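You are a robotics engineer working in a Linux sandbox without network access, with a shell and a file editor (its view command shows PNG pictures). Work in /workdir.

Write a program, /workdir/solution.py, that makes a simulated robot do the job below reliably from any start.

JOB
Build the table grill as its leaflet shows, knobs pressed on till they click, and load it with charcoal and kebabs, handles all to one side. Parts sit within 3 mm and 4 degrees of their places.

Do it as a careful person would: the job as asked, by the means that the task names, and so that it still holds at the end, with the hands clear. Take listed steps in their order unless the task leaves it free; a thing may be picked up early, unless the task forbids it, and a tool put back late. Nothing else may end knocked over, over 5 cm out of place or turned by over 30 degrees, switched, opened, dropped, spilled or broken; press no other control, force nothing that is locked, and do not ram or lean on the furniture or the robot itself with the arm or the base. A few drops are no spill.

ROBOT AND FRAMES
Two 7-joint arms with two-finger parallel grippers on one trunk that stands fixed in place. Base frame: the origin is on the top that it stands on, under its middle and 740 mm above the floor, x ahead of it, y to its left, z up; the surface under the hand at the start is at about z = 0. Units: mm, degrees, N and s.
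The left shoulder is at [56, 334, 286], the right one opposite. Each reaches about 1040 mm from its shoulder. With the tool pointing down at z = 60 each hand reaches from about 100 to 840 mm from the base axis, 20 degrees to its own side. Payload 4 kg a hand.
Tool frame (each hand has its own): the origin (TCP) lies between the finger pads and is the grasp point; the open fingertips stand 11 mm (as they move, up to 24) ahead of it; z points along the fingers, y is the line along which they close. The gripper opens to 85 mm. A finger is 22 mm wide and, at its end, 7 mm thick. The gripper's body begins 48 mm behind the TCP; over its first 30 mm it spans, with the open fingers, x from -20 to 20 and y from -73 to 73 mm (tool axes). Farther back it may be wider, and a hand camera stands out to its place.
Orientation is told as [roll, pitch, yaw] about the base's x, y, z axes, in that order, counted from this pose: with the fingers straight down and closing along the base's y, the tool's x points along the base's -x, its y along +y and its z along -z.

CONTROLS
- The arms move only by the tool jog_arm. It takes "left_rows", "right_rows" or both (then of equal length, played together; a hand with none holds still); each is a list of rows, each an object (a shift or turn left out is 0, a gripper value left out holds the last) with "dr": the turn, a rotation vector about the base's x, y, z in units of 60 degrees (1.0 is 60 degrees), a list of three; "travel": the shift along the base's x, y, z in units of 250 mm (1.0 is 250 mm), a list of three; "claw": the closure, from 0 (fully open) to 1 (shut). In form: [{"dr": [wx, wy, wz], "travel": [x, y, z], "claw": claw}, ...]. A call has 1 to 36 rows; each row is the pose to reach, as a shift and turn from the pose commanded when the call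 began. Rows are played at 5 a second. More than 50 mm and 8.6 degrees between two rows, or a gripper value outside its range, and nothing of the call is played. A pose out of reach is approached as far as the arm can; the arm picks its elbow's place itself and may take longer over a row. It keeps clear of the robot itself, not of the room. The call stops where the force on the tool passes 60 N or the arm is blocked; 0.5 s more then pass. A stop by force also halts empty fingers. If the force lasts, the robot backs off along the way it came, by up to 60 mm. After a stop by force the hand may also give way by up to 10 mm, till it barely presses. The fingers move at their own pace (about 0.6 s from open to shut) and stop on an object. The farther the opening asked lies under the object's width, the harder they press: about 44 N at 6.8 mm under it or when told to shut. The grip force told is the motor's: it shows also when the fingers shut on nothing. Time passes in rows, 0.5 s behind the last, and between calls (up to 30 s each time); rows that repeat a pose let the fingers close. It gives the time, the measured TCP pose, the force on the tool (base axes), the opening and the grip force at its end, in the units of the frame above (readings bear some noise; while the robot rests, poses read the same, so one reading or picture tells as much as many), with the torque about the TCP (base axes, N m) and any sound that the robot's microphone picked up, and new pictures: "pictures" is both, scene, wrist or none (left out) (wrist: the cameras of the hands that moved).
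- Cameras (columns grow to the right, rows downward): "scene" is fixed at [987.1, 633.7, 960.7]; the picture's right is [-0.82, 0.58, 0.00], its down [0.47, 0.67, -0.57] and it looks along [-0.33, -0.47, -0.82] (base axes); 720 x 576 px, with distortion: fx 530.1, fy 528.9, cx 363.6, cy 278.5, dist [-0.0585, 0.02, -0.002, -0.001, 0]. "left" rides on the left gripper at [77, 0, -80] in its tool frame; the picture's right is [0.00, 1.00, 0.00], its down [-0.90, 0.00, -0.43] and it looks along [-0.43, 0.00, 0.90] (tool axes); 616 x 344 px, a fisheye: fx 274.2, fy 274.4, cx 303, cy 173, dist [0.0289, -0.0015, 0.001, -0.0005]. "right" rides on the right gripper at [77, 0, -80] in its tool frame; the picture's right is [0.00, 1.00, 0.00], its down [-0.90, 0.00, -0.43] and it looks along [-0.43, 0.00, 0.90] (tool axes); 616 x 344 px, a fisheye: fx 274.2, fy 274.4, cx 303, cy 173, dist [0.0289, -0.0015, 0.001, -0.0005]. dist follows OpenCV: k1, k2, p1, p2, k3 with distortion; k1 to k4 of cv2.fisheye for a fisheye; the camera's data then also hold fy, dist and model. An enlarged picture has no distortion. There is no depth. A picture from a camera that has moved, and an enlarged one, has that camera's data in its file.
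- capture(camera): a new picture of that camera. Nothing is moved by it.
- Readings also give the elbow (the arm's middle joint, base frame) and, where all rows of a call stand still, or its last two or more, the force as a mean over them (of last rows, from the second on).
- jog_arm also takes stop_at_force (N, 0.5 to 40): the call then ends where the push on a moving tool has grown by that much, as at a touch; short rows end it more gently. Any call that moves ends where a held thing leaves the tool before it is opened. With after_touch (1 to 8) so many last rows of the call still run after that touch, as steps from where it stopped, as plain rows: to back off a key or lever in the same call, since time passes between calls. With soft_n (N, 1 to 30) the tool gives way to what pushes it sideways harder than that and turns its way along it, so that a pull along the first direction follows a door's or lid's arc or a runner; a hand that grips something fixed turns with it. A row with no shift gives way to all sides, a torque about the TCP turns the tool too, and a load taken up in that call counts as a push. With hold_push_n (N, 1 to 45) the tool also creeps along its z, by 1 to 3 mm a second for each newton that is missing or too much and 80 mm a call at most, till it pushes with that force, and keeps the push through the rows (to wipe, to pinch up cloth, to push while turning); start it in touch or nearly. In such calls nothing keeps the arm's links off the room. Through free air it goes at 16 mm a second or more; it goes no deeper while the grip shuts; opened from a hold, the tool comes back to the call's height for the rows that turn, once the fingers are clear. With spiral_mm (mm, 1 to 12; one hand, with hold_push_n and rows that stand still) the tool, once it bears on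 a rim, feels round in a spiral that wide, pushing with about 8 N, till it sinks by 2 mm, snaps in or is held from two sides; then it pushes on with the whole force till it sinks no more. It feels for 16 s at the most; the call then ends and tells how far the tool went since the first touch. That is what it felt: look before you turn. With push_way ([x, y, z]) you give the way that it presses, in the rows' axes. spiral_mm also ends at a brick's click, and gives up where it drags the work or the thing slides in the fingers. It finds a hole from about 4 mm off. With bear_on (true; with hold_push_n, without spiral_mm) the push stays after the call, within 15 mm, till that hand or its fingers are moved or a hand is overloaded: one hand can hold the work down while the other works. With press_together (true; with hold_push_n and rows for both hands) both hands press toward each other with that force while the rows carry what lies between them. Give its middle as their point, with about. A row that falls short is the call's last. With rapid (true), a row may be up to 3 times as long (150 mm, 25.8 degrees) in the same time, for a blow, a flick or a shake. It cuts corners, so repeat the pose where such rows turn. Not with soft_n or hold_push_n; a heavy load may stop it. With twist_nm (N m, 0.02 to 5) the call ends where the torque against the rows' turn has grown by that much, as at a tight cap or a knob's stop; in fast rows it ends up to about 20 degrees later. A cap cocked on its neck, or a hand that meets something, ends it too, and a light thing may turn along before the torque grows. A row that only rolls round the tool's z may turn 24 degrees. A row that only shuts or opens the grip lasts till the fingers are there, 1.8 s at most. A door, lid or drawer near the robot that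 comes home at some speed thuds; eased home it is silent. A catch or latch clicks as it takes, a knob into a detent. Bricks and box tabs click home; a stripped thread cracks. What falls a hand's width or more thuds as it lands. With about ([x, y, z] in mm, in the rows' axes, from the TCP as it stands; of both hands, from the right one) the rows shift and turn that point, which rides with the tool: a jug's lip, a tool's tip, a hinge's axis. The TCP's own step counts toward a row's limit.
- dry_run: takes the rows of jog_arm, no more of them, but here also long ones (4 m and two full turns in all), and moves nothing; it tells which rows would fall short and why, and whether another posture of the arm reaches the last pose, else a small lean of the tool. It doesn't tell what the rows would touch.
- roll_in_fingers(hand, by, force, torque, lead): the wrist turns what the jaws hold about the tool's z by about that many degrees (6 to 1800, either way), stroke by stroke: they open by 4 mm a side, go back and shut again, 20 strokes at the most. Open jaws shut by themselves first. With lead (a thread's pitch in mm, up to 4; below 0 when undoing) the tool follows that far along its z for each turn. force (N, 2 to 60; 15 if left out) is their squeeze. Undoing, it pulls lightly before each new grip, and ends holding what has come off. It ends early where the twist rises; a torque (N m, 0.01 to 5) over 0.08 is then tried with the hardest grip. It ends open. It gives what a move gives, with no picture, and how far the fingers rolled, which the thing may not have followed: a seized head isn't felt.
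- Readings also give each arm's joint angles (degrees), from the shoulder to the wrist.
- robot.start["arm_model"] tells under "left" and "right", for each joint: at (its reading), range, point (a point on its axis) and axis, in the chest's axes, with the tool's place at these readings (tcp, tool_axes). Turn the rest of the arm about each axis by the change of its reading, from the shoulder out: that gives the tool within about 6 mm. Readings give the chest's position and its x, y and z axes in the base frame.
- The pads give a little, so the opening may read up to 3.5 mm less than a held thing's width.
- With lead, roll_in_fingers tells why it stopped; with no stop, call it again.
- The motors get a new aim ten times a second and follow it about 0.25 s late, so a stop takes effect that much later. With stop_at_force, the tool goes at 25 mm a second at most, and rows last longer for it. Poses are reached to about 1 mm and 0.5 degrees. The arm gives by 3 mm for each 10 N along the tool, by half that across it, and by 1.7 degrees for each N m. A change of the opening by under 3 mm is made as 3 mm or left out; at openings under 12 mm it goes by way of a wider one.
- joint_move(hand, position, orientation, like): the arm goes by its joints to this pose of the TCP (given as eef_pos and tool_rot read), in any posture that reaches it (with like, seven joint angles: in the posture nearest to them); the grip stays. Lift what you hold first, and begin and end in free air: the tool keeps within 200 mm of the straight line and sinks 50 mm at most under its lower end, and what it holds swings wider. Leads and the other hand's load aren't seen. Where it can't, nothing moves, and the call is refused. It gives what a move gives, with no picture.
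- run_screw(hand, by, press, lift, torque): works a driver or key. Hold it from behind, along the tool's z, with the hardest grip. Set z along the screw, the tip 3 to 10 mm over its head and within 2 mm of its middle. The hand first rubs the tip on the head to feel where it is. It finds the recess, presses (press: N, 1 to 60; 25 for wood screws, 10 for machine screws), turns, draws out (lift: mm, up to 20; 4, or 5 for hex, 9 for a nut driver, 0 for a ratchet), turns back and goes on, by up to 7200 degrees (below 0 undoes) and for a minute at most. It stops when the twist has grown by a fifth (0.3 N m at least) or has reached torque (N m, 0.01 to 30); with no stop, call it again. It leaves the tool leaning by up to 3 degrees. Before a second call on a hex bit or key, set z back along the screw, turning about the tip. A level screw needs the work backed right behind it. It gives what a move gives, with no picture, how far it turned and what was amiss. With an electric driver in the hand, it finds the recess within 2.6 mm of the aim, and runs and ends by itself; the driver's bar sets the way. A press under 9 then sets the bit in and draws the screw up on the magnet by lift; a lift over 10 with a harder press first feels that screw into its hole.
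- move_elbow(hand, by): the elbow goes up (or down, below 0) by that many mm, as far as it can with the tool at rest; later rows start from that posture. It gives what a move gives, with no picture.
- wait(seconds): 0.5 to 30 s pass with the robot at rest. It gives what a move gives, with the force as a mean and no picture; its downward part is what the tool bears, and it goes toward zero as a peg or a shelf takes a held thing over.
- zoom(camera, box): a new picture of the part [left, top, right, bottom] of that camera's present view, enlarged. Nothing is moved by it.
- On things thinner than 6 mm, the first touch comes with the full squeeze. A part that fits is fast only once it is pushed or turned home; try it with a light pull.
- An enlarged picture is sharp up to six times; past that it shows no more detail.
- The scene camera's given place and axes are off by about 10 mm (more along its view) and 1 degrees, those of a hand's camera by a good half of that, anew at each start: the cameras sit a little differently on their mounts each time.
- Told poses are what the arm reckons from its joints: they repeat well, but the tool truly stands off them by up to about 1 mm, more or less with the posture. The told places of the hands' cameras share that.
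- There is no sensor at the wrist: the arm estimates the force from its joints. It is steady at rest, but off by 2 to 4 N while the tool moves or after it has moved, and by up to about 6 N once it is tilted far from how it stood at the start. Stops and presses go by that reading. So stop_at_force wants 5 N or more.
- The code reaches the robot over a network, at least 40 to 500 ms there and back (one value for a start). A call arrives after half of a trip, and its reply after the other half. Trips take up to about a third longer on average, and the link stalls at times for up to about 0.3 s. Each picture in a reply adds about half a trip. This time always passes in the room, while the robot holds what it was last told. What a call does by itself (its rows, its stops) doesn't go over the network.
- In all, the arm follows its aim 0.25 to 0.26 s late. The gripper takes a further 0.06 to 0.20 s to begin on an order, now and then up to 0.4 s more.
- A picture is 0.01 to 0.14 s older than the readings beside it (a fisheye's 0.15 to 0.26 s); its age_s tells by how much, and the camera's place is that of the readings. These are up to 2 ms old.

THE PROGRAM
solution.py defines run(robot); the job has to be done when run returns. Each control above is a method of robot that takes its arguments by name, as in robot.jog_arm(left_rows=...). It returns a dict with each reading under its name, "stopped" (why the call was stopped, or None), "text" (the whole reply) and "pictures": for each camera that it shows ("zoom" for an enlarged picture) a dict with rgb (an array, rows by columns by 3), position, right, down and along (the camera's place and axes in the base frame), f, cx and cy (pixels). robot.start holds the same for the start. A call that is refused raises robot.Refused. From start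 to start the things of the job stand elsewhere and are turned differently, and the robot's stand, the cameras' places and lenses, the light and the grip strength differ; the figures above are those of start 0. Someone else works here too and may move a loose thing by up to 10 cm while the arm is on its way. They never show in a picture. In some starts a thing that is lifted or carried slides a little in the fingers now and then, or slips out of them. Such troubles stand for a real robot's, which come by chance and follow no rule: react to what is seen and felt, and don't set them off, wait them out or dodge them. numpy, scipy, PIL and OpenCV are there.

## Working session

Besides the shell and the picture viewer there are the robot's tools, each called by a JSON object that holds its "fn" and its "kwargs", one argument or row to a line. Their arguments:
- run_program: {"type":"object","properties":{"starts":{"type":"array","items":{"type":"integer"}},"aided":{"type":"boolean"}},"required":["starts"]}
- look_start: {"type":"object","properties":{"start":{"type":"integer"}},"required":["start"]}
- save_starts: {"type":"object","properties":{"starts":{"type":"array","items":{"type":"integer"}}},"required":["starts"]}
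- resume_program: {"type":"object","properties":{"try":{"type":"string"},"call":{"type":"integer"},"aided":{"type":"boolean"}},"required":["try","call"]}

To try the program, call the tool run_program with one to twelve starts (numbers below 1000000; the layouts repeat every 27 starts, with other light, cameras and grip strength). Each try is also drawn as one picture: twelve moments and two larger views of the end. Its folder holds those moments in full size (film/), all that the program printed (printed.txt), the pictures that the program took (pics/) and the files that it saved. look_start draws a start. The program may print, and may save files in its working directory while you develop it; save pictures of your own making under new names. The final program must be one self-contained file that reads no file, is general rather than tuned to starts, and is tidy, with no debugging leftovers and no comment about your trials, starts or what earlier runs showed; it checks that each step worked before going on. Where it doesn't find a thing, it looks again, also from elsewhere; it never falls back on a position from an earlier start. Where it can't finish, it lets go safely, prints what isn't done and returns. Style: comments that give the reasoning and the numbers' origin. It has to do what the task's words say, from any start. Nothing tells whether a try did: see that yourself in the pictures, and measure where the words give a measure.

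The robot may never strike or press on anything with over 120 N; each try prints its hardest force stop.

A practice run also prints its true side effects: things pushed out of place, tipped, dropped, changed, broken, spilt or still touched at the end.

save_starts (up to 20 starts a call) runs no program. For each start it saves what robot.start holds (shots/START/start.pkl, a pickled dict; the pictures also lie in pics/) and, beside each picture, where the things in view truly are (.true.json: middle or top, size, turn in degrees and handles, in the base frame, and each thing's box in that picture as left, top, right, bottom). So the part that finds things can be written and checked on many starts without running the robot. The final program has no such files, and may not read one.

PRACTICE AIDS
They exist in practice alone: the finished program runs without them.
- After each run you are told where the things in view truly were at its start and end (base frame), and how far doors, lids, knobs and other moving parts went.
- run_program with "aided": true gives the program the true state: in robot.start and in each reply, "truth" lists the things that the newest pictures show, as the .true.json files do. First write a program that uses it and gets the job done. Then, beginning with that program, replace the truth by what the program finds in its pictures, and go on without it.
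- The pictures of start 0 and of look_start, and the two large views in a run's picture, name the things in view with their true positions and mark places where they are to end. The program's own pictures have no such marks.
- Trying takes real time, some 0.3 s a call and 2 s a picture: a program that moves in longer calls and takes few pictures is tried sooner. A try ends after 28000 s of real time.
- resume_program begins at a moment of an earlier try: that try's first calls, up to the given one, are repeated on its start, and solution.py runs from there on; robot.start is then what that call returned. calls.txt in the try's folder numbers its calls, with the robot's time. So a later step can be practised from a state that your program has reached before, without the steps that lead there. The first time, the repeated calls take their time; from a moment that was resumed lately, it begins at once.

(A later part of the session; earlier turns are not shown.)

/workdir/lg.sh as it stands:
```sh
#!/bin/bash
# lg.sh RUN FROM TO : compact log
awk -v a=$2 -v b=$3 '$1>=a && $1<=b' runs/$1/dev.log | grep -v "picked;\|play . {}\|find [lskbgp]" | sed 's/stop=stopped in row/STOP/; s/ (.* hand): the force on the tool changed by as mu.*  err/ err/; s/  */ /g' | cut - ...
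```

```bash
cd /workdir && ./lg.sh 017_start8 106 150 170 | head -40; echo; ./lg.sh 018_start17 143 185 170 | head -40; echo; ./lg.sh 018_start8 97 130 170 | head -20; cat dev/xl.py | head -80; ls dev
```

```text
106 measure SEATED [0.5 -0.4 0.2 0.1 -0.1 -0.1] TRUE [0.0 0.0 -3.0] (meas [0.5 -0.4 0.2]) tilt 0 frame [-0.1 0.3 0.0 0.0] 0.72/120 0.88/457 1.00/134 0.91/614 
106 PICK long wall left [498.9 -157.5 10.0 | -73.0 0.0] lean 24 w 3 cpu 58
108 locate 3.7 [1.8 -2.8 -0.2] 1.00/169 across 0.98
109 play l [9.0] err [0.0 -0.1 -0.4] F [-1.2 0.1 0.6] M [0.5 -1.4 1.2] gap 22.0
110 locate 0.2 [-0.0 0.1 0.0] 1.00/126 across 1.00
111 to [0.0 -65.0 18.0 | 180.0 0.0]
112 TROUBLE in drive the left arm was stopped: stopped in row 4 (left hand): the held thing left the tool; the commanded pose is now the measured one 1.00/126 1.00
131 PICK long wall right [459.1 -169.9 10.0 | -73.1 0.0] lean 24 w 3 cpu 70
133 locate 0.4 [-0.3 0.0 0.1] 0.99/160 across 0.94
134 play r [9.0] err [0.0 0.2 0.5] F [1.6 -0.7 -1.1] M [1.0 2.3 3.3] gap 22.4
135 locate 0.4 [0.2 -0.3 -0.0] 1.00/108 across 1.00
136 to [0.0 -65.0 18.0 | 180.0 0.0]
137 ~ long grill wall [628.0 106.0 176.0 90.0 0.0]
139 measure in hand [-0.9 0.0 0.7 0.2 -0.1 0.1] F [-0.1 -0.4 -4.0] frame [1.7 -2.5 -0.8 0.0] 1.00/105 0.99/411 0.99/195 0.90/514 
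140 ~ long grill wall [630.0 109.0 172.0 90.0 1.0]
141 ~ long grill wall [630.0 109.0 63.0 90.0 0.0]
141 play r [9.0] err [-0.7 0.4 1.3] F [-0.3 0.2 0.3] M [-0.7 0.4 2.6] gap 2.8
145 measure SEATED [-0.4 -0.2 0.3 -0.1 -0.1 0.0] TRUE [0.0 0.0 0.0] (meas [0.5 0.1 0.3]) tilt 0 frame [-0.1 0.1 -0.1 0.0] 1.00/211 0.93/426 0.98/181 0.89/420 
145 PICK long wall right [500.7 -158.3 10.0 | 107.0 0.0] lean 0 w 3 cpu 71
147 locate 3.5 [0.5 2.0 0.7] 1.00/196 across 1.00
148 play r [9.0] err [0.3 -0.6 -0.3] F [0.1 -0.3 -0.8] M [0.8 0.3 1.4] gap 22.0
149 locate 0.1 [0.1 -0.1 -0.0] 1.00/110 across 1.00
150 to [0.0 65.0 18.0 | 180.0 0.0]

143 measure SEATED [0.2 -0.7 0.7 -0.4 -0.0 0.0] TRUE [0.1 0.0 0.0] (meas [-0.2 0.4 0.7]) tilt 0 frame [-0.3 -0.4 -0.2 0.0] 1.00/190 0.81/279 0.99/110 0.92/531 
143 PICK short wall right [603.6 -226.0 10.0 | 86.4 0.0] lean 24 w 3 cpu 58
145 locate 1.3 [-0.2 0.6 -0.7] 0.99/137 across 0.99
146 play r [9.0] err [0.0 0.0 0.0] F [-0.2 1.1 1.1] M [-0.8 -1.8 -0.3] gap 22.0 G 0
147 locate 0.2 [0.1 -0.1 0.0] 0.97/142 across 0.96
148 to [125.0 0.0 18.0 | -90.0 0.0]
149 ~ short grill wall [603.0 -224.0 55.0 86.0 2.0]
149 ~ short grill wall [559.0 -223.0 55.0 86.0 0.0]
149 TROUBLE in drive the right arm was stopped: stopped in row 4 (right hand): the held thing left the tool; the commanded pose is now the measured one 0.97/142 0.96
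151 posture [12.6 34.0 28.5 71.9 -39.6 83.2 -75.1] -> [12.0 33.8 27.4 72.0 -39.1 82.8 -75.5]
151 swing right [286.7 -328.1 640.1] -> [293.0 -287.2 634.0] fault 42 -> 0 tool [-0.1 -0.1 0.4 0.0 -0.1 0.0]
171 PICK short wall right [559.8 -223.1 10.0 | 85.9 0.0] lean 24 w 3 cpu 68
173 locate 0.8 [0.6 -0.5 0.0] 0.99/139 across 1.00
174 play r [9.0] err [0.2 0.2 0.6] F [1.7 1.7 1.1] M [-2.2 0.7 1.8] gap 21.6 G 0
175 locate 0.7 [0.7 0.0 -0.3] 0.99/142 across 0.97
176 to [125.0 0.0 18.0 | -90.0 0.0]
177 ~ short grill wall [600.0 -224.0 55.0 86.0 0.0]
177 ~ short grill wall [568.0 2.0 204.0 -147.0 42.0]
178 ~ short grill wall [539.0 222.0 195.0 0.0 0.0]
179 ~ short grill wall [538.0 222.0 175.0 0.0 0.0]
181 measure in hand [0.9 0.0 1.0 -0.0 0.2 -0.2] F [-0.6 0.8 -1.1] frame [-0.3 -0.5 -0.3 -0.0] 0.99/113 0.95/167 0.98/101 0.91/490 
182 ~ short grill wall [540.0 222.0 171.0 0.0 0.0]
183 ~ short grill wall [540.0 222.0 63.0 0.0 0.0]
183 play r [9.0] err [0.5 0.4 1.8] F [1.1 0.6 3.6] M [0.3 1.5 -2.0] gap 2.8 G 38

 97 measure SEATED [1.8 -0.8 0.1 0.1 -0.2 0.1] TRUE [-2.0 1.0 0.0] (meas [-1.6 0.8 0.1]) tilt 0 frame [0.2 0.5 0.3 0.0] 1.00/172 0.82/290 0.99/134 0.91/490 
 97 PICK long wall right [459.7 -170.2 10.0 | 106.8 0.0] lean 0 w 3 cpu 38
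100 locate 1.3 [0.6 0.9 0.1] 1.00/198 across 1.00
101 play r [9.0] err [-0.0 0.5 0.4] F [1.0 0.5 -1.2] M [-1.4 1.4 2.5] gap 22.0 G 0
102 locate 0.1 [0.0 -0.1 -0.0] 1.00/110 across 1.00
103 to [0.0 65.0 18.0 | 180.0 0.0]
104 ~ short grill wall [582.0 -133.0 55.0 107.0 6.0]
104 ~ long grill wall [435.0 -175.0 24.0 90.0 104.0]
104 ~ short grill wall [542.0 -145.0 55.0 107.0 6.0]
104 TROUBLE in drive the right arm was stopped: stopped in row 13 (right hand): the held thing left the tool; the commanded pose is now the measured one 1.00/110 1.00
105 ~ long grill wall [426.0 -176.0 21.0 91.0 104.0]
124 TROUBLE in next_move a long wall isn't to be seen 1.00/42 1.00/40 1.00/40 1.00/40 0.97
np.set_printoptions(precision=1,suppress=True,linewidth=170)
class X:
    def __init__(s,robot):
        s.robot=robot;s.b=Bench(robot);s.L,s.R=s.b.hands;s.n=0
        for h in s.b.hands: h.unwind_shoulder()
        s.truth=robot.start['truth'];s.b.parts=[Part('leaflet',pose(380,100))]
        for t in s.truth:
            k=[k for k,w in (('frame','frame'),('pan','pan'),('grate','grate'),('long wall','long'),('short wall','short'),('briquette','briq'),('kebab','kebab')) if w in t['name']][0]
            p=Part(k,pose(*t['centre'][:2],LIES_AT.get(k,0),t['yaw']-90*(k in('briquette','kebab')))@pose(-19.5*(k=='kebab')));p.t=t;s.b.parts.append(p)
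    def see(s,name,near,tag=None,r=130):
        p=s.b.scene.lens.project(box((near[0]-r,near[0]+r),(near[1]-r,near[1]+r),(0,120)))
        lo,hi=np.clip(p.min(0),0,(720,576)),np.clip(p.max(0),0,(720,576))
        rep=s.robot.zoom(camera='scene',box=[*map(float,lo),*map(float,hi)])
        if tag: s.n+=1;cv2.imwrite('x%02d_%s.png'%(s.n,tag),rep['pictures']['zoom']['rgb'][:,:,::-1])
        return s.near(rep['truth'],name,near)
    def near(s,truth,name,near):
        return min((t for t in truth if name in t['name']),key=lambda t:np.hypot(*(np.array(t['centre'][:2])-near[:2])),default=None)
    def hsee(s,h,name,near,tag=None):
        rep=s.robot.capture(camera=h.side)
        if tag: s.n+=1;cv2.imwrite('x%02d_%s.png'%(s.n,tag),rep['pictures'][h.side]['rgb'][:,:,::-1])
        t=s.near(rep['truth'],name,near)
        if tag: print(tag,t and (t['centre'],t['yaw'],t['tilt']),'F',h.force,'gap',h.gap,'G',h.squeeze,'z %.1f'%h.pose[2,3],h.stopped and h.stopped[:110])
        return t
    def go(s,h,T,gap=None,z=260):
        s.b.go(h,T,gap)
    def weigh(s,h):
        r=s.robot.wait(seconds=2);h.read(r);return h.force
    def best(s,h,Ts): return min(Ts,key=h.strain)
    def lay_flat(s,h,t,at,yaw):
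        P=pose(*t['centre'][:2],10,t['yaw']);g=GRIPS['short wall'][6]
        Tp=s.best(h,[P@q@g.tool for q in turns('pan')])
        s.go(h,raised(Tp,60),22);h.travel([Tp]);h.set_gap(0);h.travel([raised(Tp,130)]);f1=s.weigh(h);p=[p for p in s.b.parts if getattr(p,'t',0) is t][0];h.load=p;h.hold=inverse(Tp)@P
        Q=s.best(h,[pose(*at,1,yaw)@turn(x=25)@q@g.tool for q in turns('pan')])
        s.go(h,Q,z=235);h.set_gap(60);h.load=None;s.b.parts.remove(p);h.travel([shifted(Q@pose(z=-40),(0,0,30))]);s.go(h,raised(Tp,130));print('weight',f1-s.weigh(h))
_rd0=Hand.read
def _rd(s,r):
    _rd0(s,r)
    if s.side=='right' and s.elbow[1]<-345 or 'leant' in r.get('text',''): print('  elbow',s.elbow,np.degrees(s.angles),s.pose[:3,3],'leant' in r.get('text',''))
Hand.read=_rd
layout13.pkl
layout15.pkl
layout19.pkl
layout22.pkl
layout23.pkl
layout24.pkl
layout26.pkl
layout3.pkl
layout7.pkl
layout8.pkl
log.py
trace.py
x1.py
x2.py
x3.py
x4.py
xl.py
```

```bash
cd /workdir && for f in dev/x1.py dev/x2.py dev/x3.py dev/x4.py; do echo "## $f"; cat $f | cut -c1-220; done; for r in runs/020_start12 runs/021_start12 runs/022_start12 runs/023_start12; do echo "## $r"; cut -c1-170 $r/printed.txt | head -30; done
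```

```text
## dev/x1.py
import pickle,time,re
np.set_printoptions(precision=2,suppress=True,linewidth=160)
def grasp(x,y,yaw,lean,low,top,width):
    R=pose(yaw=yaw)@DOWN@turn(y=lean);a=np.radians(abs(lean));tip=tips_ahead(width)
    z=low+(tip-4.9)*np.cos(a)+6.1*np.sin(a)+4.9
    along=(z-(low+top)/2)/np.cos(a)
    return shifted(R,np.array([x,y,(low+top)/2])-along*R[:3,2])
def run(robot):
    L,R=Hand(robot,'left'),Hand(robot,'right');log=[]
    L.mount=MOUNT@twist([0.99,-3.55,3.0,0.1,0.45,-0.19]);R.mount=MOUNT@twist([-3.3,0.3,-8.8,-0.56,-0.66,-0.18])
    sc=Picture(robot.start['pictures']['scene'],told_camera(robot.start['pictures']['scene']))
    def keep(tag,p,h,**k):
        q=__import__('copy').copy(p);q.smooth=None;log.append(dict(tag=tag,pic=q,pose=h.pose.copy(),gap=h.gap,**k));return p
    def scene(tag,h,pts,**k):
        d=robot.zoom(camera='scene',box=zoom_box(sc,sc.camera,pts,8))['pictures']['zoom']
        return keep(tag,Picture(d,told_camera(d)),h,**k)
    def say(tag,h,T=None):
        extra=[l for l in h.heard.split('\n') if not re.match(r'(left|right)_|t:|chest|(left|right) joints',l)]
        print(tag,h.side,'pos',h.pose[:3,3],'' if T is None else 'err %s %s'%(h.pose[:3,3]-T[:3,3],rotation_vector(h.pose@inverse(T))),'F',h.force,'gap',h.gap,'roll %.0f/%.0f'%(h.roll,h.posture(h.pose)[3]),'elb',h.elbow-
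    def go(h,T,z=235,gap=None):
        a=h.pose.copy();a[2,3]=max(z,a[2,3]);b=T.copy();b[2,3]=max(z,b[2,3])
        h.play(h.line(h.pose,a)+h.sweep(a,b,h.roll)+h.line(b,T)+[T],gap);say('go',h,T)
    def fit(h,kind,T,tag,s=(3,3,0,0,0,2)):
        p=keep(tag,h.zoom(apply(T,SHAPES[kind].corners)),h,kind=kind,T=T)
        scr=Shape(pads(h.gap)).at(inverse(h.mount))
        f=Fit([Sight(p,SHAPES[kind],lambda x:inverse(p.camera)@T@twist(x),scr)],s)
        print('fit',kind,f.x,'sup %.2f'%f.support);return T@twist(f.x)
    t0=time.time()
    go(R,tool_at((400,-300,380),-60))
    z=sc.camera[:3,1];y=sc.camera[:3,0];x=np.cross(y,z)
    P=from_axes(np.c_[x,y,z],(650,330,300))
    go(L,P,300)
    C=box((-110,110),(-80,80),(-170,30))
    for g in (85,58,25,3):
        L.set_gap(g);say('gap',L);scene('prof%d'%g,L,apply(L.pose,C))
    for r in (90,180):
        go(L,P@turn(z=r),300,85);scene('profr%d'%r,L,apply(L.pose,C))
    go(L,tool_at((330,450,330),60),330)
    F=[pose(524,100,0,94)]
    def do(h,kind,T,G,seat,width,opening,up=60,press=10,tag=None,lift=235,s=(3,3,0,0,0,2)):
        tag=tag or kind
        print('=====',tag)
        go(h,shifted(T@G,(0,0,up)),gap=opening)
        T=fit(h,kind,T,tag+' pre',s)
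        A=T@G
        h.play(h.line(h.pose,shifted(A,(0,0,25)))+h.line(shifted(A,(0,0,25)),A,12)+[A]);say('down',h,A)
        h.set_gap(0);say('grip',h,A)
        G=inverse(T)@h.pose
        corners=SHAPES[kind].corners
        keep(tag+' grip',h.zoom(apply(T,corners)),h,kind=kind,G=G)
        over={'knob':22,'long wall':102,'short wall':102,'briquette':90,'kebab':35}.get(kind,30)
        go(h,shifted(F[0]@seat@G,(0,0,over)),lift)
        keep(tag+' held',h.zoom(apply(h.pose@inverse(G),corners)),h,kind=kind,G=G)
        scene(tag+' scene',h,np.r_[apply(h.pose@inverse(G),corners),apply(F[0],SHAPES['frame'].corners)],kind=kind,G=G)
        B=F[0]@seat@G
        h.move(shifted(B,(0,0,over)));say('align',h,shifted(B,(0,0,over)))
        if kind=='knob':
            h.move(shifted(B,(0,0,-12)),step=3,stop_at_force=35)
        else: h.move(shifted(B,(0,0,-4)),step=10,stop_at_force=press)
        say('set',h,B)
        scene(tag+' set',h,np.r_[apply(h.pose@inverse(G),corners),apply(F[0],SHAPES['frame'].corners)],kind=kind,G=G)
        h.set_gap(width+5 if kind=='briquette' else width+12);say('open',h)
        h.move(shifted(h.pose,(0,0,70)));say('up',h)
        keep(tag+' after',h.zoom(apply(F[0]@seat,corners)),h,kind=kind,T=F[0]@seat)
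        pickle.dump([{k:(v.__dict__ if k=='pic' else v) for k,v in l.items()} for l in log],open('log.pkl','wb'))
    def frame(h,yaw):
        go(h,tool_at((500,80,290),yaw),290)
        F[0]=fit(h,'frame',F[0],'frame');print(F[0][:3,3],yaw_of(F[0]))
    def park(h):
        go(h,tool_at((330,450,330),60) if h is L else tool_at((400,-300,380),-60),330)
    frame(R,-30)
    do(R,'pan',pose(761,-270,0,88),grasp(0,47.2,180,0,6,20,1.6),pose(z=17.5),1.6,22)
    park(R);frame(L,20)
    do(L,'grate',pose(460,417,0,78),grasp(0,-46.5,0,0,12,26,3),pose(z=31.5),3,22)
    park(L);frame(R,-30)
    do(R,'long wall',pose(507,-192,10,106),grasp(0,0,180,0,68,90,3),pose(0,65,17.5),3,22,tag='lw1')
    do(R,'long wall',pose(547,-181,10,106),grasp(0,0,180,0,68,90,3),pose(0,-65,17.5),3,22,tag='lw2')
    do(R,'short wall',pose(588,-170,10,106),grasp(0,0,180,20,68,90,3),pose(125,0,17.5,90),3,22,tag='sw1')
    do(R,'short wall',pose(628,-158,10,106),grasp(0,0,180,0,68,90,3),pose(-125,0,17.5,90),3,22,tag='sw2')
    park(R);frame(L,20)
    do(L,'knob',pose(694,148,0,94),grasp(0,0,0,0,3,18,25),pose(125,-65,109),25,42,tag='k1',s=(4,4,0,0,0,0))
    do(L,'knob',pose(746,258,0,180),grasp(0,0,0,15,3,18,25),pose(125,65,109,86),25,42,tag='k2',s=(4,4,0,0,0,0))
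    do(L,'briquette',pose(662,40,0,10),grasp(0,0,90,0,11,28,54),pose(0,0,42,-90),54,72,tag='b1')
    do(L,'kebab',pose(699,337,4,-4)@pose(-19.5),grasp(100,0,180,20,3,18,14),pose(75,0,95.5+1-12,-90),14,32,tag='keb1')
    park(L)
    scene('end',L,apply(F[0],SHAPES['frame'].corners))
    pickle.dump([{k:(v.__dict__ if k=='pic' else v) for k,v in l.items()} for l in log],open('log.pkl','wb'))
## dev/x2.py
def view_pose(hand,target,roll,distance):
    target=np.array(target,float);out=unit((target-hand.shoulder)*[1,1,0])
    for lean in range(0,46,5):
        T=tool_at(target,hand.bearing(target)+roll,np.cross(out,UP)*lean)@pose(z=-distance)
        if hand.span(T)<hand.SPAN-20 and hand.posture(T)[1]<hand.BEND-5: break
    return T
LOG=[]
def run(robot):
    L,R=Hand(robot,'left'),Hand(robot,'right');sc=Camera(robot,'scene')
    f=[t for t in robot.start['truth'] if 'frame' in t['name']][0]
    F=pose(*f['centre'][:2],0,f['yaw'])
    def go(h,T):
        ok=h.travel(h.sweep(h.aim,T));print(h.side,ok,h.stopped,T[:3,3],'err',difference(T,h.pose),'roll %.0f/%.0f'%(h.roll,h.posture(T)[2]),'strain %.2f'%h.strain(T),h.elbow-h.posture(T)[0])
    def pic(tag,h,pts=None):
        if h:
            p=h.camera.take(h.pose@MOUNT,pts);h.refine(p)
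        else: p=sc.take(sc.lens.told,pts)
        p.robot=L.solids()+R.solids();LOG.append((tag,p));return p
    park={L:tool_at((330,450,330),90),R:tool_at((390,-290,350),-90)}
    go(R,park[R])
    for h,spots,rolls in ((L,[(730,120),(700,400),(460,400)],(60,145,230,315)),(R,[(720,-30),(720,-220),(500,-200)],(300,215,130,45))):
        for k,roll in enumerate(rolls):
            go(h,view_pose(h,(*F[:2,3],40),roll,240))
            if k==0: pic('pads',h,apply(h.pose,np.vstack(pads(85))))
            pic('survey',h);pic('frame',h,apply(F,SHAPES['frame'].corners))
        for k,s in enumerate(spots):
            go(h,view_pose(h,(*s,20),(270,180,90)[k] if h is L else (90,180,270)[k],260));pic('survey',h)
        go(h,park[h])
    pic('scene',None);pic('scenez',None,apply(F,SHAPES['frame'].corners));pic('scenet',None,box((330,850),(-400,550),(0,60)))
    return L,R,sc
## dev/x3.py
def run(robot):
    b=Bench(robot)
    for h in b.hands: h.unwind_shoulder()
    h=b.hands[0]
    ks=[t for t in robot.start['truth'] if 'kebab' in t['name']]
    for t,(pre,ask) in zip(ks,[(17,11.5),(17,10.5),(None,11.5),(None,10.0)]):
        best=None
        for yaw in (t['yaw']-90,):
            T=pose(*t['centre'][:2],4,yaw)@pose(-19.5)
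            for g in GRIPS['kebab']:
                s=h.strain(T@g.tool)+g.cost*.1
                if g.suits(SHAPES['kebab']) and (best is None or s<best[0]): best=(s,T@g.tool)
        at=best[1]
        h.travel([raised(h.aim,max(0,200-h.aim[2,3]))]);h.travel(h.sweep(h.aim,raised(at,150)),32)
        h.travel([at])
        if pre: h.set_gap(pre)
        o=[]
        def note(tag): o.append('%s %.1f/%.0f%s'%(tag,h.gap,h.squeeze,' STOP' if h.stopped else ''))
        h.set_gap(ask);note('shut')
        for _ in range(2): h.read(robot.wait(seconds=0.5));note('w')
        h.travel([raised(at,80)]);note('up')
        h.read(robot.wait(seconds=3));note('w')
        h.travel([raised(at,80)@pose(yaw=40),raised(at,80)]);note('swung')
        r=robot.capture(camera='scene');k=min((q for q in r['truth'] if 'kebab' in q['name']),key=lambda q:np.hypot(*(np.array(q['centre'][:2])-t['centre'][:2])))
        h.travel([at]);h.set_gap(25)
        print(pre,ask,' '.join(o),k['centre'],k['tilt'],k['size'])
    h.travel([raised(h.aim,150)])
## dev/x4.py
def tips(T,gap): 
    return apply(T,np.vstack(pads(gap)))[:,2].min()
def run(robot):
    x=X(robot);h=x.R
    t=x.near(x.truth,'short',(600,-212))
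    x.lay_flat(h,t,(430,-220),-90)
    view=tool_at((380,-220,150),-90)
    x.go(h,view,0)
    t=x.hsee(h,'short',(380,-220),'flat')
    P=pose(*t['centre'][:2],0,t['yaw']);c=P[:3,3]
    # friction: pad on table, plate on table
    for name,at in (('pad',c+(0,-100,0)),('plate',c)):
        T=tool_at(at+(0,0,24.2),-90);h.travel([raised(h.aim,0)]);x.go(h,raised(T,12),0);h.feel_down(raised(T,-6))
        if name=='pad': z0=tips(h.pose,0);print('table',z0)
        h.play([h.aim]*5,hold_push_n=25);f0=h.force
        for d in (-1,1):
            h.play([shifted(h.aim,(0,d*k,0)) for k in np.linspace(1,16,8)],hold_push_n=25,bear_on=True);print(name,d,f0,h.force)
        h.travel([raised(h.pose,20)]);print('free',h.force)
    x.go(h,view,34);t=x.hsee(h,'short',c,'flat');P=pose(*t['centre'][:2],z0,t['yaw'])
    # corner pinch
    for ins in (4,):
        c=apply(P,(58-ins*.707,45-ins*.707,0));T=x.best(h,[tool_at(c,t['yaw']+45+a) for a in (0,180)])
        T=raised(T,z0+0.2-tips(T,25));x.go(h,raised(T,15),38);h.travel([T]);x.hsee(h,'short',c,'before')
        h.set_gap(0);x.hsee(h,'short',c,'corner')
        h.travel([raised(T,20)]);x.hsee(h,'short',c,'lifted');h.set_gap(50)
    x.go(h,view,85)
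    t=x.hsee(h,'short',(380,-220),'flat')
    # straddle: P's y points from E to T, toward the robot
    P=pose(*t['centre'][:2],z0,t['yaw'])
    if P[0,1]>0: P=P@pose(yaw=180)
    tip=tips_ahead(85)
    T=x.best(h,[P@pose(0,-45-1.5,0.4)@turn(x=1.8)@pose(0,42.5,tip,yaw)@DOWN for yaw in (0,180)])
    x.go(h,raised(T,15),85)
    h.feel_down(raised(T,-8));x.hsee(h,'short',c,'straddle')
    h.play([h.aim]*4,hold_push_n=10);
    h.play([h.aim]*4,72,hold_push_n=10,bear_on=True);x.hsee(h,'short',c,'closed')
    piv=P@pose(0,45,0);T0=h.aim;last=0
    for a in (8,16,25):
        h.play([piv@pose(0,b*1.5,0)@turn(x=-b)@inverse(piv)@T0 for b in np.linspace(last,a,8)[1:]],hold_push_n=10,push_way=[0,0,-1],bear_on=True);last=a
        x.hsee(h,'short',c,'roll%d'%a)
    x.see('short',c,'scene')
## runs/020_start12
weight [-0.6  1.1 -1.7]
flat ([336.0, -265.0, 2.0], -94.0, 90) F [-0.1 -0.1  1. ] gap 60.5 G 0.0 z 176.4 stopped in row 1 (right hand): the arm was blocked (upper ar
table at 141.43402869122636 [ 0.3 -1.   0.5]
before ([336.0, -265.0, 2.0], -94.0, 90) F [-0.5 -0.5 -0.1] gap 75.6 G 0.1 z 175.3 stopped in row 2 (right hand): the arm was blocked (upper ar
corner ([336.0, -265.0, 2.0], -94.0, 90) F [-0.5 -0.9  0.7] gap 0.0 G 29.1 z 174.6 False
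lifted ([336.0, -265.0, 2.0], -94.0, 90) F [-0.6 -0.3  1.3] gap 0.0 G 28.8 z 175.5 stopped in row 2 (right hand): the arm was blocked (upper ar
flat ([336.0, -265.0, 2.0], -94.0, 90) F [ 0.9 -0.5  0.7] gap 85.1 G 0.1 z 176.7 stopped in row 4 (right hand): the arm was blocked (upper ar
straddle ([336.0, -265.0, 2.0], -94.0, 90) F [-1.  -1.   1.4] gap 85.1 G 0.1 z 180.0 stopped in row 3 (right hand): the arm was blocked (upper ar
pressed ([336.0, -265.0, 2.0], -94.0, 90) F [-1.2 -1.   1. ] gap 85.1 G 0.1 z 176.8 False
closed ([336.0, -265.0, 2.0], -94.0, 90) F [ 0.5 -0.5  1.9] gap 78.5 G 0.1 z 173.3 False
roll10 ([336.0, -265.0, 2.0], -94.0, 90) F [ 0.3 -0.6  0.8] gap 78.5 G 0.0 z 175.1 stopped in row 3 (right hand): the arm was blocked (upper ar
roll25 ([336.0, -265.0, 2.0], -94.0, 90) F [-1.  -0.5  0.9] gap 78.5 G 0.1 z 177.2 stopped in row 2 (right hand): the arm was blocked (upper ar
roll45 ([336.0, -265.0, 2.0], -94.0, 90) F [-1.  -1.2 -0.2] gap 78.5 G 0.0 z 179.1 stopped in row 2 (right hand): the arm was blocked (upper ar
## runs/021_start12
weight [ 0.5 -1.  -2.7]
flat ([403.0, -219.0, 2.0], -91.0, 90) F [0.7 0.2 0.3] gap 59.9 G 0.0 z 149.7 False
table at -0.3660379881960125 [ 0.2 -1.   1.2]
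before ([403.0, -219.0, 2.0], -91.0, 90) F [ 0.5  0.2 -0.3] gap 75.2 G 0.1 z 22.2 False
corner ([413.0, -208.0, 2.0], -90.0, 90) F [-1.  -0.4 11.7] gap 0.0 G 25.9 z 26.7 False
lifted ([413.0, -208.0, 2.0], -90.0, 90) F [ 0.9  0.3 -1. ] gap 0.0 G 28.8 z 42.5 stopped in row 2 (right hand): the held thing left the tool; the commanded pose is now t
flat ([413.0, -208.0, 2.0], -90.0, 90) F [ 0.4 -0.8  0.6] gap 85.1 G 0.2 z 149.8 False
straddle ([413.0, -208.0, 2.0], -90.0, 90) F [0.5 0.3 1.9] gap 85.1 G 0.2 z 12.1 stopped in row 12 (right hand): the force on the tool changed by as much as was asked; th
pressed ([413.0, -208.0, 2.0], -90.0, 90) F [-1.  -0.5  8.7] gap 85.7 G 0.0 z 12.0 False
closed ([414.0, -208.0, 2.0], -90.0, 90) F [-4.   0.   8.4] gap 76.3 G 6.0 z 15.7 False
roll10 ([416.0, -208.0, 2.0], -90.0, 90) F [ 0.4 -0.5  0.4] gap 78.5 G 0.1 z 17.5 stopped in row 4 (right hand): the held thing left the tool; the commanded pose is now t
roll25 ([407.0, -208.0, 2.0], -90.0, 90) F [ 0.1 -0.2  2.5] gap 79.9 G 1.5 z 21.4 False
roll45 ([409.0, -208.0, 2.0], -90.0, 90) F [-7.8  1.1 13.8] gap 79.2 G 0.1 z 28.1 False
## runs/022_start12
Traceback (most recent call last):
  File "solution.py", line 1687, in run
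    x.lay_flat(h,t,(420,-220),-90)
    ~~~~~~~~~~^^^^^^^^^^^^^^^^^^^^
  File "solution.py", line 1679, in lay_flat
    s.go(h,Q,z=235);h.set_gap(60);h.load=None;s.b.parts.remove(p);h.travel([shifted(Q@pose(z=-40),(0,0,30))]);s.go(h,raised(Tp,130));print('weight',f1-s.weigh(h))
    ~~~~^^^^^^^^^^^
  File "solution.py", line 1670, in go
    s.b.go(h,T,gap)
    ~~~~~~^^^^^^^^^
  File "solution.py", line 1099, in go
    self.drive(hand, end, gap)
    ~~~~~~~~~~^^^^^^^^^^^^^^^^
  File "solution.py", line 1116, in drive
    travel(rise + onward)
    ~~~~~~^^^^^^^^^^^^^^^
  File "solution.py", line 1109, in travel
    raise Trouble(f"the {hand.side} arm was stopped: {hand.stopped}")
<run_path>.Trouble: the right arm was stopped: stopped in row 1 (right hand): the arm was blocked (upper arm on something outside); the commanded pose is now the measured
## runs/023_start12
  elbow [ 185.9 -368.8  684.9] [-14.2  18.9 -46.9  98.4  14.6  69.  143.6] [ 419.2 -188.7  265.3] False
  elbow [ 185.9 -368.8  684.9] [-14.1  18.9 -46.9  98.3  14.6  69.  143.5] [ 420.5 -189.8  265.2] False
weight [ 1.4  0.5 -1.6]
flat ([405.0, -219.0, 2.0], -90.0, 90) F [0.8 0.  0.1] gap 0.0 G 28.7 z 149.9 False
table -0.2450530004805671
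pad -1 [-3.8  0.2 25.3] [-1.5 14.1 24.5]
pad 1 [-3.8  0.2 25.3] [ -2. -13.  25.]
free [ 0.1  0.1 -0.3]
plate -1 [-3.7 -2.8 25.5] [-0.9  9.2 25.2]
plate 1 [-3.7 -2.8 25.5] [-0.5 -8.8 24.6]
free [-0.3 -0.4  0.8]
flat ([407.0, -221.0, 2.0], -90.0, 90) F [-0.4  1.  -0.4] gap 34.0 G 0.0 z 150.7 False
before ([407.0, -221.0, 2.0], -90.0, 90) F [0.1 0.1 0.2] gap 38.0 G 0.0 z 23.9 False
corner ([396.0, -211.0, 2.0], -90.0, 90) F [ 0.7 -0.7  1.1] gap 0.0 G 29.3 z 24.0 False
lifted ([396.0, -211.0, 2.0], -90.0, 90) F [-0.6 -0.8  0.3] gap 0.0 G 29.1 z 44.2 False
flat ([396.0, -211.0, 2.0], -90.0, 90) F [1.  0.6 0.7] gap 85.1 G 0.0 z 150.2 False
straddle ([396.0, -210.0, 2.0], -90.0, 90) F [-1.1 -0.5  0.9] gap 85.1 G 0.0 z 12.3 stopped in row 11 (right hand): the force on the tool changed by as much as was asked;
closed ([389.0, -210.0, 2.0], -90.0, 90) F [-0.2 -0.7  0.3] gap 69.1 G 0.1 z 18.2 stopped in row 4 (right hand): the held thing left the tool; the commanded pose is now t
roll8 ([388.0, -210.0, 2.0], -90.0, 90) F [ 1.1 -0.7  3.5] gap 73.6 G 0.1 z 17.5 False
roll16 ([388.0, -210.0, 2.0], -91.0, 90) F [2.3 0.4 4.4] gap 74.9 G 0.2 z 11.1 False
roll25 ([392.0, -202.0, 2.0], -90.0, 90) F [-2.9  0.4  8.2] gap 71.6 G 2.8 z 9.9 out of reach
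```

View /workdir/start0/pics/000_scene.png

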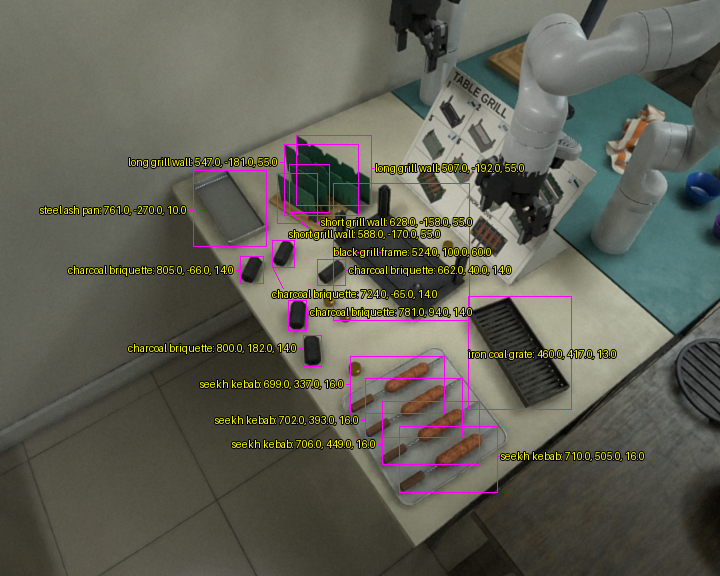

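```bash
cd /workdir && for r in runs/01[6-9]* runs/02*; do if [ -f $r/dev.log ]; then grep -H "TROUBLE" $r/dev.log | grep -v "left the tool" | cut -c6-150; fi; done; nproc; free -g | head -2; df -h /workdir | tail -1
```

```text
016_start0/dev.log:342 TROUBLE in seat a kebab doesn't go into its place 0.86/59 0.97/96 1.00/24 0.94/109 0.87/293 0.98/91 1.00/92 1.00/33 0.92/1
016_start0/dev.log:400 TROUBLE in seat a kebab doesn't go into its place 0.84/57 0.97/97 1.00/25 0.90/113 0.87/294 0.98/90 1.00/92 1.00/33 0.92/1
016_start0/dev.log:458 TROUBLE in seat a kebab doesn't go into its place 0.70/53 0.97/96 1.00/25 0.78/112 0.85/294 0.98/90 1.00/92 1.00/33 1.00/1
016_start0/dev.log:518 TROUBLE in seat a kebab doesn't go into its place 0.85/60 0.97/96 1.00/24 0.93/112 0.86/293 0.98/90 1.00/92 1.00/33 0.92/1
016_start1/dev.log: 56 TROUBLE in locate a pan isn't where it was 0.11/109 0.13
016_start1/dev.log:373 TROUBLE in seat a kebab doesn't go into its place 0.91/55 0.95/73 0.98/111 0.88/296 1.00/90 1.00/91 1.00/33 1.00/18 0.89
016_start1/dev.log:445 TROUBLE in seat a kebab doesn't go into its place 0.84/58 1.00/95 1.00/23 0.98/109 0.86/272 1.00/20 1.00/39 1.00/33 0.89
016_start1/dev.log:568 TROUBLE in seat a kebab doesn't go into its place 0.72/53 0.98/60 1.00/28 0.87/108 0.88/272 0.98/64 1.00/78 1.00/33 0.90
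016_start2/dev.log:113 TROUBLE in drive the right arm was stopped: stopped in row 36 (right hand): the arm was blocked (upper arm on something ou
016_start2/dev.log:136 TROUBLE in drive the right arm was stopped: out of reach 0.93/42 1.00/40 1.00/40 1.00/40 0.96
016_start2/dev.log:157 TROUBLE in drive the right arm was stopped: stopped in row 26 (right hand): the arm was blocked (upper arm on something ou
016_start2/dev.log:239 TROUBLE in locate a knob isn't where it was 0.00/40 0.08
017_start6/dev.log:220 TROUBLE in seat a knob doesn't go into its place 0.63/27 0.96/141 0.86/29 0.87/392 0.89
017_start8/dev.log: 73 TROUBLE in locate a grate isn't where it was 0.23/82 0.60
017_start8/dev.log:276 TROUBLE in next_move a knob isn't to be seen 0.30/43 0.00/58 0.54/102 0.24
017_start8/dev.log:295 TROUBLE in next_move a knob isn't to be seen 1.00/85 1.00/102 1.00/86 1.00/94 0.99
017_start8/dev.log:314 TROUBLE in next_move a knob isn't to be seen 0.21/33 0.85/40 0.15/68 0.47/73 0.47
018_start12/dev.log:129 TROUBLE in check a short wall isn't in its place 0.15/34 0.95/208 0.88/24 0.90/403 0.90
018_start12/dev.log:190 TROUBLE in seat a short wall doesn't go into its place 0.98/129 0.87/188 0.98/103 0.84/483 0.86
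018_start12/dev.log:255 TROUBLE in seat a short wall doesn't go into its place 0.98/128 0.85/186 0.98/102 0.84/483 0.86
018_start12/dev.log:283 TROUBLE in locate a short wall isn't where it was 0.38/137 0.49
018_start12/dev.log:305 TROUBLE in locate a short wall isn't where it was 0.47/136 0.47
018_start12/dev.log:330 TROUBLE in locate a short wall isn't where it was 0.59/142 0.54
018_start13/dev.log:379 TROUBLE in locate a kebab isn't where it was 0.59/94 0.46
018_start13/dev.log:405 TROUBLE in locate a kebab isn't where it was 0.56/95 0.54
018_start13/dev.log:429 TROUBLE in pick a kebab has moved from between the fingers 0.70/73 0.75
018_start13/dev.log:456 TROUBLE in pick the fingers missed a kebab 0.67/67 0.57
018_start14/dev.log:242 TROUBLE in locate a knob isn't where it was 0.42/40 0.63
018_start14/dev.log:266 TROUBLE in locate a knob isn't where it was 0.35/40 0.61
018_start14/dev.log:288 TROUBLE in locate a knob isn't where it was 0.33/40 0.59
018_start14/dev.log:310 TROUBLE in locate a knob isn't where it was 0.30/40 0.56
018_start15/dev.log:320 TROUBLE in seat a kebab is no longer in the fingers as it was 0.47/64 0.94/93 0.97/31 0.35/113 0.84/304 1.00/93 1.00/90 1
018_start15/dev.log:375 TROUBLE in seat a kebab is no longer in the fingers as it was 0.26/96 0.65/78 0.64/28 0.35/112 0.84/304 1.00/47 0.58/60 1
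018_start15/dev.log:402 TROUBLE in seat a kebab is no longer in the fingers as it was 0.25/88 0.79/63 0.64/28 0.36/113 0.85/303 1.00/44 0.65/57 1
018_start15/dev.log:425 TROUBLE in pick a kebab has moved from between the fingers 0.61/59 0.60
018_start16/dev.log:381 TROUBLE in locate a kebab isn't where it was 0.59/81 0.58
018_start16/dev.log:409 TROUBLE in pick the fingers missed a kebab 0.67/81 0.62
018_start16/dev.log:435 TROUBLE in pick the fingers missed a kebab 0.65/82 0.62
018_start17/dev.log:382 TROUBLE in pick the fingers missed a kebab 1.00/87 1.00
018_start17/dev.log:409 TROUBLE in pick the fingers missed a kebab 0.73/86 0.86
018_start17/dev.log:434 TROUBLE in pick the fingers missed a kebab 0.72/86 0.86
018_start17/dev.log:459 TROUBLE in pick the fingers missed a kebab 0.72/87 0.86
018_start18/dev.log:131 TROUBLE in measure the frame isn't where it was 0.95/81 0.82/170 0.97/136 0.32/574 0.45
018_start18/dev.log:158 TROUBLE in next_move a grate isn't to be seen 0.28/32 0.25/40 0.25/40 0.23/40 0.35
018_start18/dev.log:177 TROUBLE in next_move a grate isn't to be seen 1.00/40 0.82/40 1.00/40 1.00/40 0.93
018_start18/dev.log:196 TROUBLE in next_move a grate isn't to be seen 0.78/40 1.00/40 0.68/40 1.00/40 0.88
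018_start19/dev.log: 79 TROUBLE in next_move no hand can bring a pan to its place 0.72/40 0.95/40 0.75/40 0.78/40 0.89
018_start19/dev.log: 98 TROUBLE in next_move no hand can bring a pan to its place 1.00/42 0.95/40 0.93/40 0.95/40 0.97
018_start19/dev.log:119 TROUBLE in next_move no hand can bring a pan to its place 0.79/42 0.97/40 1.00/40 1.00/40 0.87
018_start19/dev.log:138 TROUBLE in next_move no hand can bring a pan to its place 0.97/40 0.72/40 0.90/40 1.00/40 0.95
018_start19/dev.log:157 TROUBLE in next_move no hand can bring a pan to its place 0.75/40 0.93/40 0.65/40 0.82/40 0.82
018_start7/dev.log:147 TROUBLE in locate a knob isn't where it was 0.00/42 0.08
018_start7/dev.log:359 TROUBLE in pick the fingers missed a kebab 0.98/86 1.00
018_start7/dev.log:384 TROUBLE in pick the fingers missed a kebab 0.70/83 0.74
018_start7/dev.log:413 TROUBLE in pick the fingers missed a kebab 0.78/86 0.81
018_start7/dev.log:438 TROUBLE in pick the fingers missed a kebab 0.70/84 0.77
018_start7/dev.log:463 TROUBLE in pick the fingers missed a kebab 0.73/84 0.81
018_start8/dev.log:124 TROUBLE in next_move a long wall isn't to be seen 1.00/42 1.00/40 1.00/40 1.00/40 0.97
018_start8/dev.log:143 TROUBLE in next_move a long wall isn't to be seen 0.95/42 1.00/40 1.00/40 1.00/40 0.99
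018_start8/dev.log:164 TROUBLE in next_move a long wall isn't to be seen 1.00/40 1.00/40 0.95/40 1.00/40 0.93
018_start8/dev.log:183 TROUBLE in next_move a long wall isn't to be seen 1.00/40 1.00/40 1.00/40 1.00/40 0.97
018_start8/dev.log:202 TROUBLE in next_move a long wall isn't to be seen 1.00/42 1.00/40 1.00/40 1.00/40 0.95
024_start12/dev.log: 84 TROUBLE in locate a grate isn't where it was 0.00/75 0.07
024_start19/dev.log: 94 TROUBLE in seat a pan doesn't go into its place 0.96/92 0.97/192 1.00/84 0.94/451 0.93
024_start19/dev.log:319 TROUBLE in locate a short wall isn't where it was 0.56/50 0.61
024_start19/dev.log:379 TROUBLE in locate a knob isn't where it was 0.00/40 0.07
024_start7/dev.log:262 TROUBLE in seat a knob doesn't click 1.00/41 0.87/104 1.00/15 0.81/324 0.86
024_start7/dev.log:283 TROUBLE in advance a knob isn't to be seen 1.00/11 1.00/42 1.00/40 0.95/40 0.98
024_start7/dev.log:304 TROUBLE in advance a knob isn't to be seen 1.00/42 1.00/31 1.00/40 0.90/40 0.96
024_start7/dev.log:327 TROUBLE in advance a knob isn't to be seen 1.00/42 1.00/42 1.00/40 0.90/40 0.99
024_start7/dev.log:348 TROUBLE in advance a knob isn't to be seen 0.88/42 1.00/42 1.00/42 0.97/40 0.99
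024_start7/dev.log:369 TROUBLE in advance a knob isn't to be seen 0.88/42 0.81/27 0.93/40 0.95/40 0.89
024_start7/dev.log:390 TROUBLE in advance a knob isn't to be seen 1.00/42 0.93/42 1.00/40 0.95/40 0.95
024_start7/dev.log:411 TROUBLE in advance a knob isn't to be seen 0.98/42 1.00/42 1.00/40 1.00/32 0.97
024_start7/dev.log:434 TROUBLE in advance a knob isn't to be seen 0.88/42 0.95/42 1.00/42 0.97/40 0.99
024_start7/dev.log:455 TROUBLE in advance a knob isn't to be seen 1.00/42 0.82/28 0.97/40 0.93/40 0.94
028_start48/dev.log: 69 TROUBLE in locate a grate isn't where it was 0.10/92 0.60
028_start48/dev.log:103 TROUBLE in locate a grate isn't where it was 0.76/165 0.09
028_start48/dev.log:149 TROUBLE in locate a grate isn't where it was 0.94/158 0.27
028_start52/dev.log: 78 TROUBLE in pick a grate has moved from between the fingers 0.81/105 0.91
028_start54/dev.log: 71 TROUBLE in locate a grate isn't where it was 0.11/100 0.37
2
               total        used        free      shared  buff/cache   available
Mem:               3           0           2           0           1           3
/dev/vda        252G  8.6G   73G  11% /
```

```bash
cd /workdir && cat t27.py | cut -c1-220; cat t53.py | cut -c1-220; cat resume.sh; cat runs/028_start47/calls.txt | head -5; ls runs/028_start47
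```

```text
from t23 import *
def fake(b,log):
    def travel(h,poses,gap=None):
        path=[h.aim]
        for T in poses: path+=straight(path[-1],T)
        for T in path[1:]:
            h.angles=h.joints.step(h.angles,T);log['ey']=min(log.get('ey',0),h.joints.forward(h.angles)[2][1]);log['j6']=max(log.get('j6',0),abs(np.degrees(h.angles[5])));log['j7']=max(log.get('j7',0),abs(np.degrees(h.an
        h.pose=h.aim=poses[-1];h.elbow=h.joints.forward(h.angles)[2];h.roll=180+h.roll_sense*np.degrees(h.angles[6])
        if gap is not None: h.gap=gap
        if h.load: h.load.pose=h.pose@h.hold
        return True
    def swing(h,poses):
        options=[h.joints.swung(h.angles,by) for by in (0,40,-40,80,-80,120,-120,170,-170)]
        h.angles=min(options,key=lambda a:h.elbow_fault(a,poses[1:]));log['sw']=log.get('sw',0)+1
        log['fault']=max(log.get('fault',0),h.elbow_fault(h.angles,poses[1:]))
    Hand.travel=travel;Hand.swing_elbow=swing
    r0=Bench.__dict__.get('route0') or Bench.route;Bench.route0=r0
    def route(b,h,end,gap):
        a,c=r0(b,h,end,gap);room=b.room(h,berth=15,wall=Solids());load=apply(h.hold,h.load.shape.points[::3]) if h.load else None
        top=max(T[2,3] for T in c)
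        cl=min([25]+[room.clearance(T,max(gap,h.gap),load) for T in c if np.linalg.norm((T-end)[:2,3])>3])
        if cl<8: log.setdefault('tight',[]).append((h.side[0],h.load and h.load.kind,round(cl),h.aim[:3,3].round().tolist(),end[:3,3].round().tolist(),round(top)))
        return a,c
    Bench.route=route
def sim(n):
    b=bench(n);t0=time.time();o='';log={};fake(b,log)
    for h in b.hands:
        if h.angles[1]<0: h.angles=wrap(h.angles*[1,-1,1,1,1,1,1]+[np.pi,0,np.pi,0,0,0,0],2*np.pi)
    b.park(*b.hands)
    for kind,seats in SEATS.items():
        seats=list(seats);o+=' | '+kind[:2];pl=Planner(b,kind)
        if kind=='knob' and not b.all('knob'):
            for s in seats: p=Part('knob',b.frame.pose@s);p.seat=s;b.parts.append(p)
            continue
        if kind=='kebab':
            loose=b.all(kind)
            seats=min(([s@pose(yaw=a) for s in seats] for a in (0,180)),key=lambda ss:sum(m.cost if m else 20 for m in pl.direct(loose,ss)))
        while seats:
            loose=[p for p in b.all(kind) if p.seat is None]
            if not loose: break
            ms=[m for m in pl.direct(loose,seats) if m]
            m=max(ms,key=lambda m:m.cost) if ms else pl.by_way_of_table(loose,seats[0])
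            if not m: o+=' NONE'+str([(p.pose[:2,3].round(),round(yaw_of(p.pose))) for p in loose]).replace('array','');break
            o+=(' %s%.1f' if ms else ' (%s%.1f)')%(m.hand.side[0],m.cost);p=m.pick.item;h=m.hand
            p.pose=p.pose@m.pick.turned;at=p.pose@m.grip.tool
            b.go(h,raised(at,HOVER),m.grip.opening);h.travel([at],m.grip.width);h.load,h.hold=p,inverse(m.grip.tool)
            if p.pose[2,3]<2: b.vacated.append(p.pose[:2,3])
            at=(b.frame.pose if ms else np.eye(4))@m.place.item@m.place.turned@m.grip.tool
            b.go(h,raised(at,clear_of_grill(kind,m.place.item) if ms else HOVER));h.travel([at]);h.load=None;h.travel([raised(at,HOVER)],m.grip.parting)
            if ms: p.seat=m.place.item;seats=[s for s in seats if s is not p.seat]
    b.park(*b.hands)
    print(n,'%.0fs'%(time.time()-t0),o,'\n     ',{k:(round(v) if np.isscalar(v) else v) for k,v in log.items()},flush=True)
if __name__=='__main__':
    for n in map(int,sys.argv[1:]): sim(n)
# replays a record with the recorded solution, and runs the new measure beside each old one
import sys,os,glob,copy,numpy as np
run=os.path.abspath('runs/'+sys.argv[1]);d='/tmp/mock'+sys.argv[1];os.makedirs(d,exist_ok=True)
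import re
src=open('src/j_job.py').read();m=src[src.index('    def measure('):src.index('    def sits_in(')];m=m.replace('def measure(','def measure2(')
old=open(run+'/solution.py').read();os.chdir(d);g={'__name__':'m'};exec(old,g)
exec('class X:\n'+m,g);J=g['Job'];J.measure2=g['X'].measure2;om=J.measure
def both(j,pics,p,shift,angle,piv):
    if not any(h.load is p for h in j.bench.hands):
        keep=[(q,q.pose.copy()) for q in j.bench.parts];F0=j.bench.frame.pose;g['_S']['J']=j
        for tag,a in (('A',((1.5,1.5,1),(1.5,1,2))),('B',((1.5,1.5,.7),(.8,.8,2)))):
            j.measure2(pics,p,*a);F=j.bench.frame.pose
            place=min((s@t for s in j.seats[p.kind] for t in g['turns'](p.kind)),key=lambda s:sum(g['apart'](F@s,p.pose)))
            print('PICK',p.kind,'left\n measure',('REVIEW ' if len(pics)>2 else 'SEATED ')+g['_f'](g['difference'](F@place,p.pose))+' '+g['_true_off'](p,place),file=open(d+'/'+tag,'a'))
            for q,T in keep: q.pose=T
    return om(j,pics,p,shift,angle,piv)
J.measure=both
for t in 'AB': open(d+'/'+t,'w')
g['REC']=g['Recorder'](None,run+'/trace.pkl',99999,False)
try: g['_run'](g['REC'])
except g['EndOfRecord'] as e: print('end of record',e)
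#!/bin/bash
# resume.sh RUN CALL : build a solution that replays the recorded calls, then goes on live
python build.py dev/log.py dev/trace.py && sed -i "s#^REPLAY=None#REPLAY=('/workdir/runs/$1/trace.pkl',$2)#" solution.py
1 1.1 s jog_arm
2 3.3 s joint_move
3 7.1 s jog_arm
4 8.2 s jog_arm
5 9.9 s joint_move
calls.txt
dev.log
film
film.png
fits
pics
printed.txt
solution.py
trace.pkl
```

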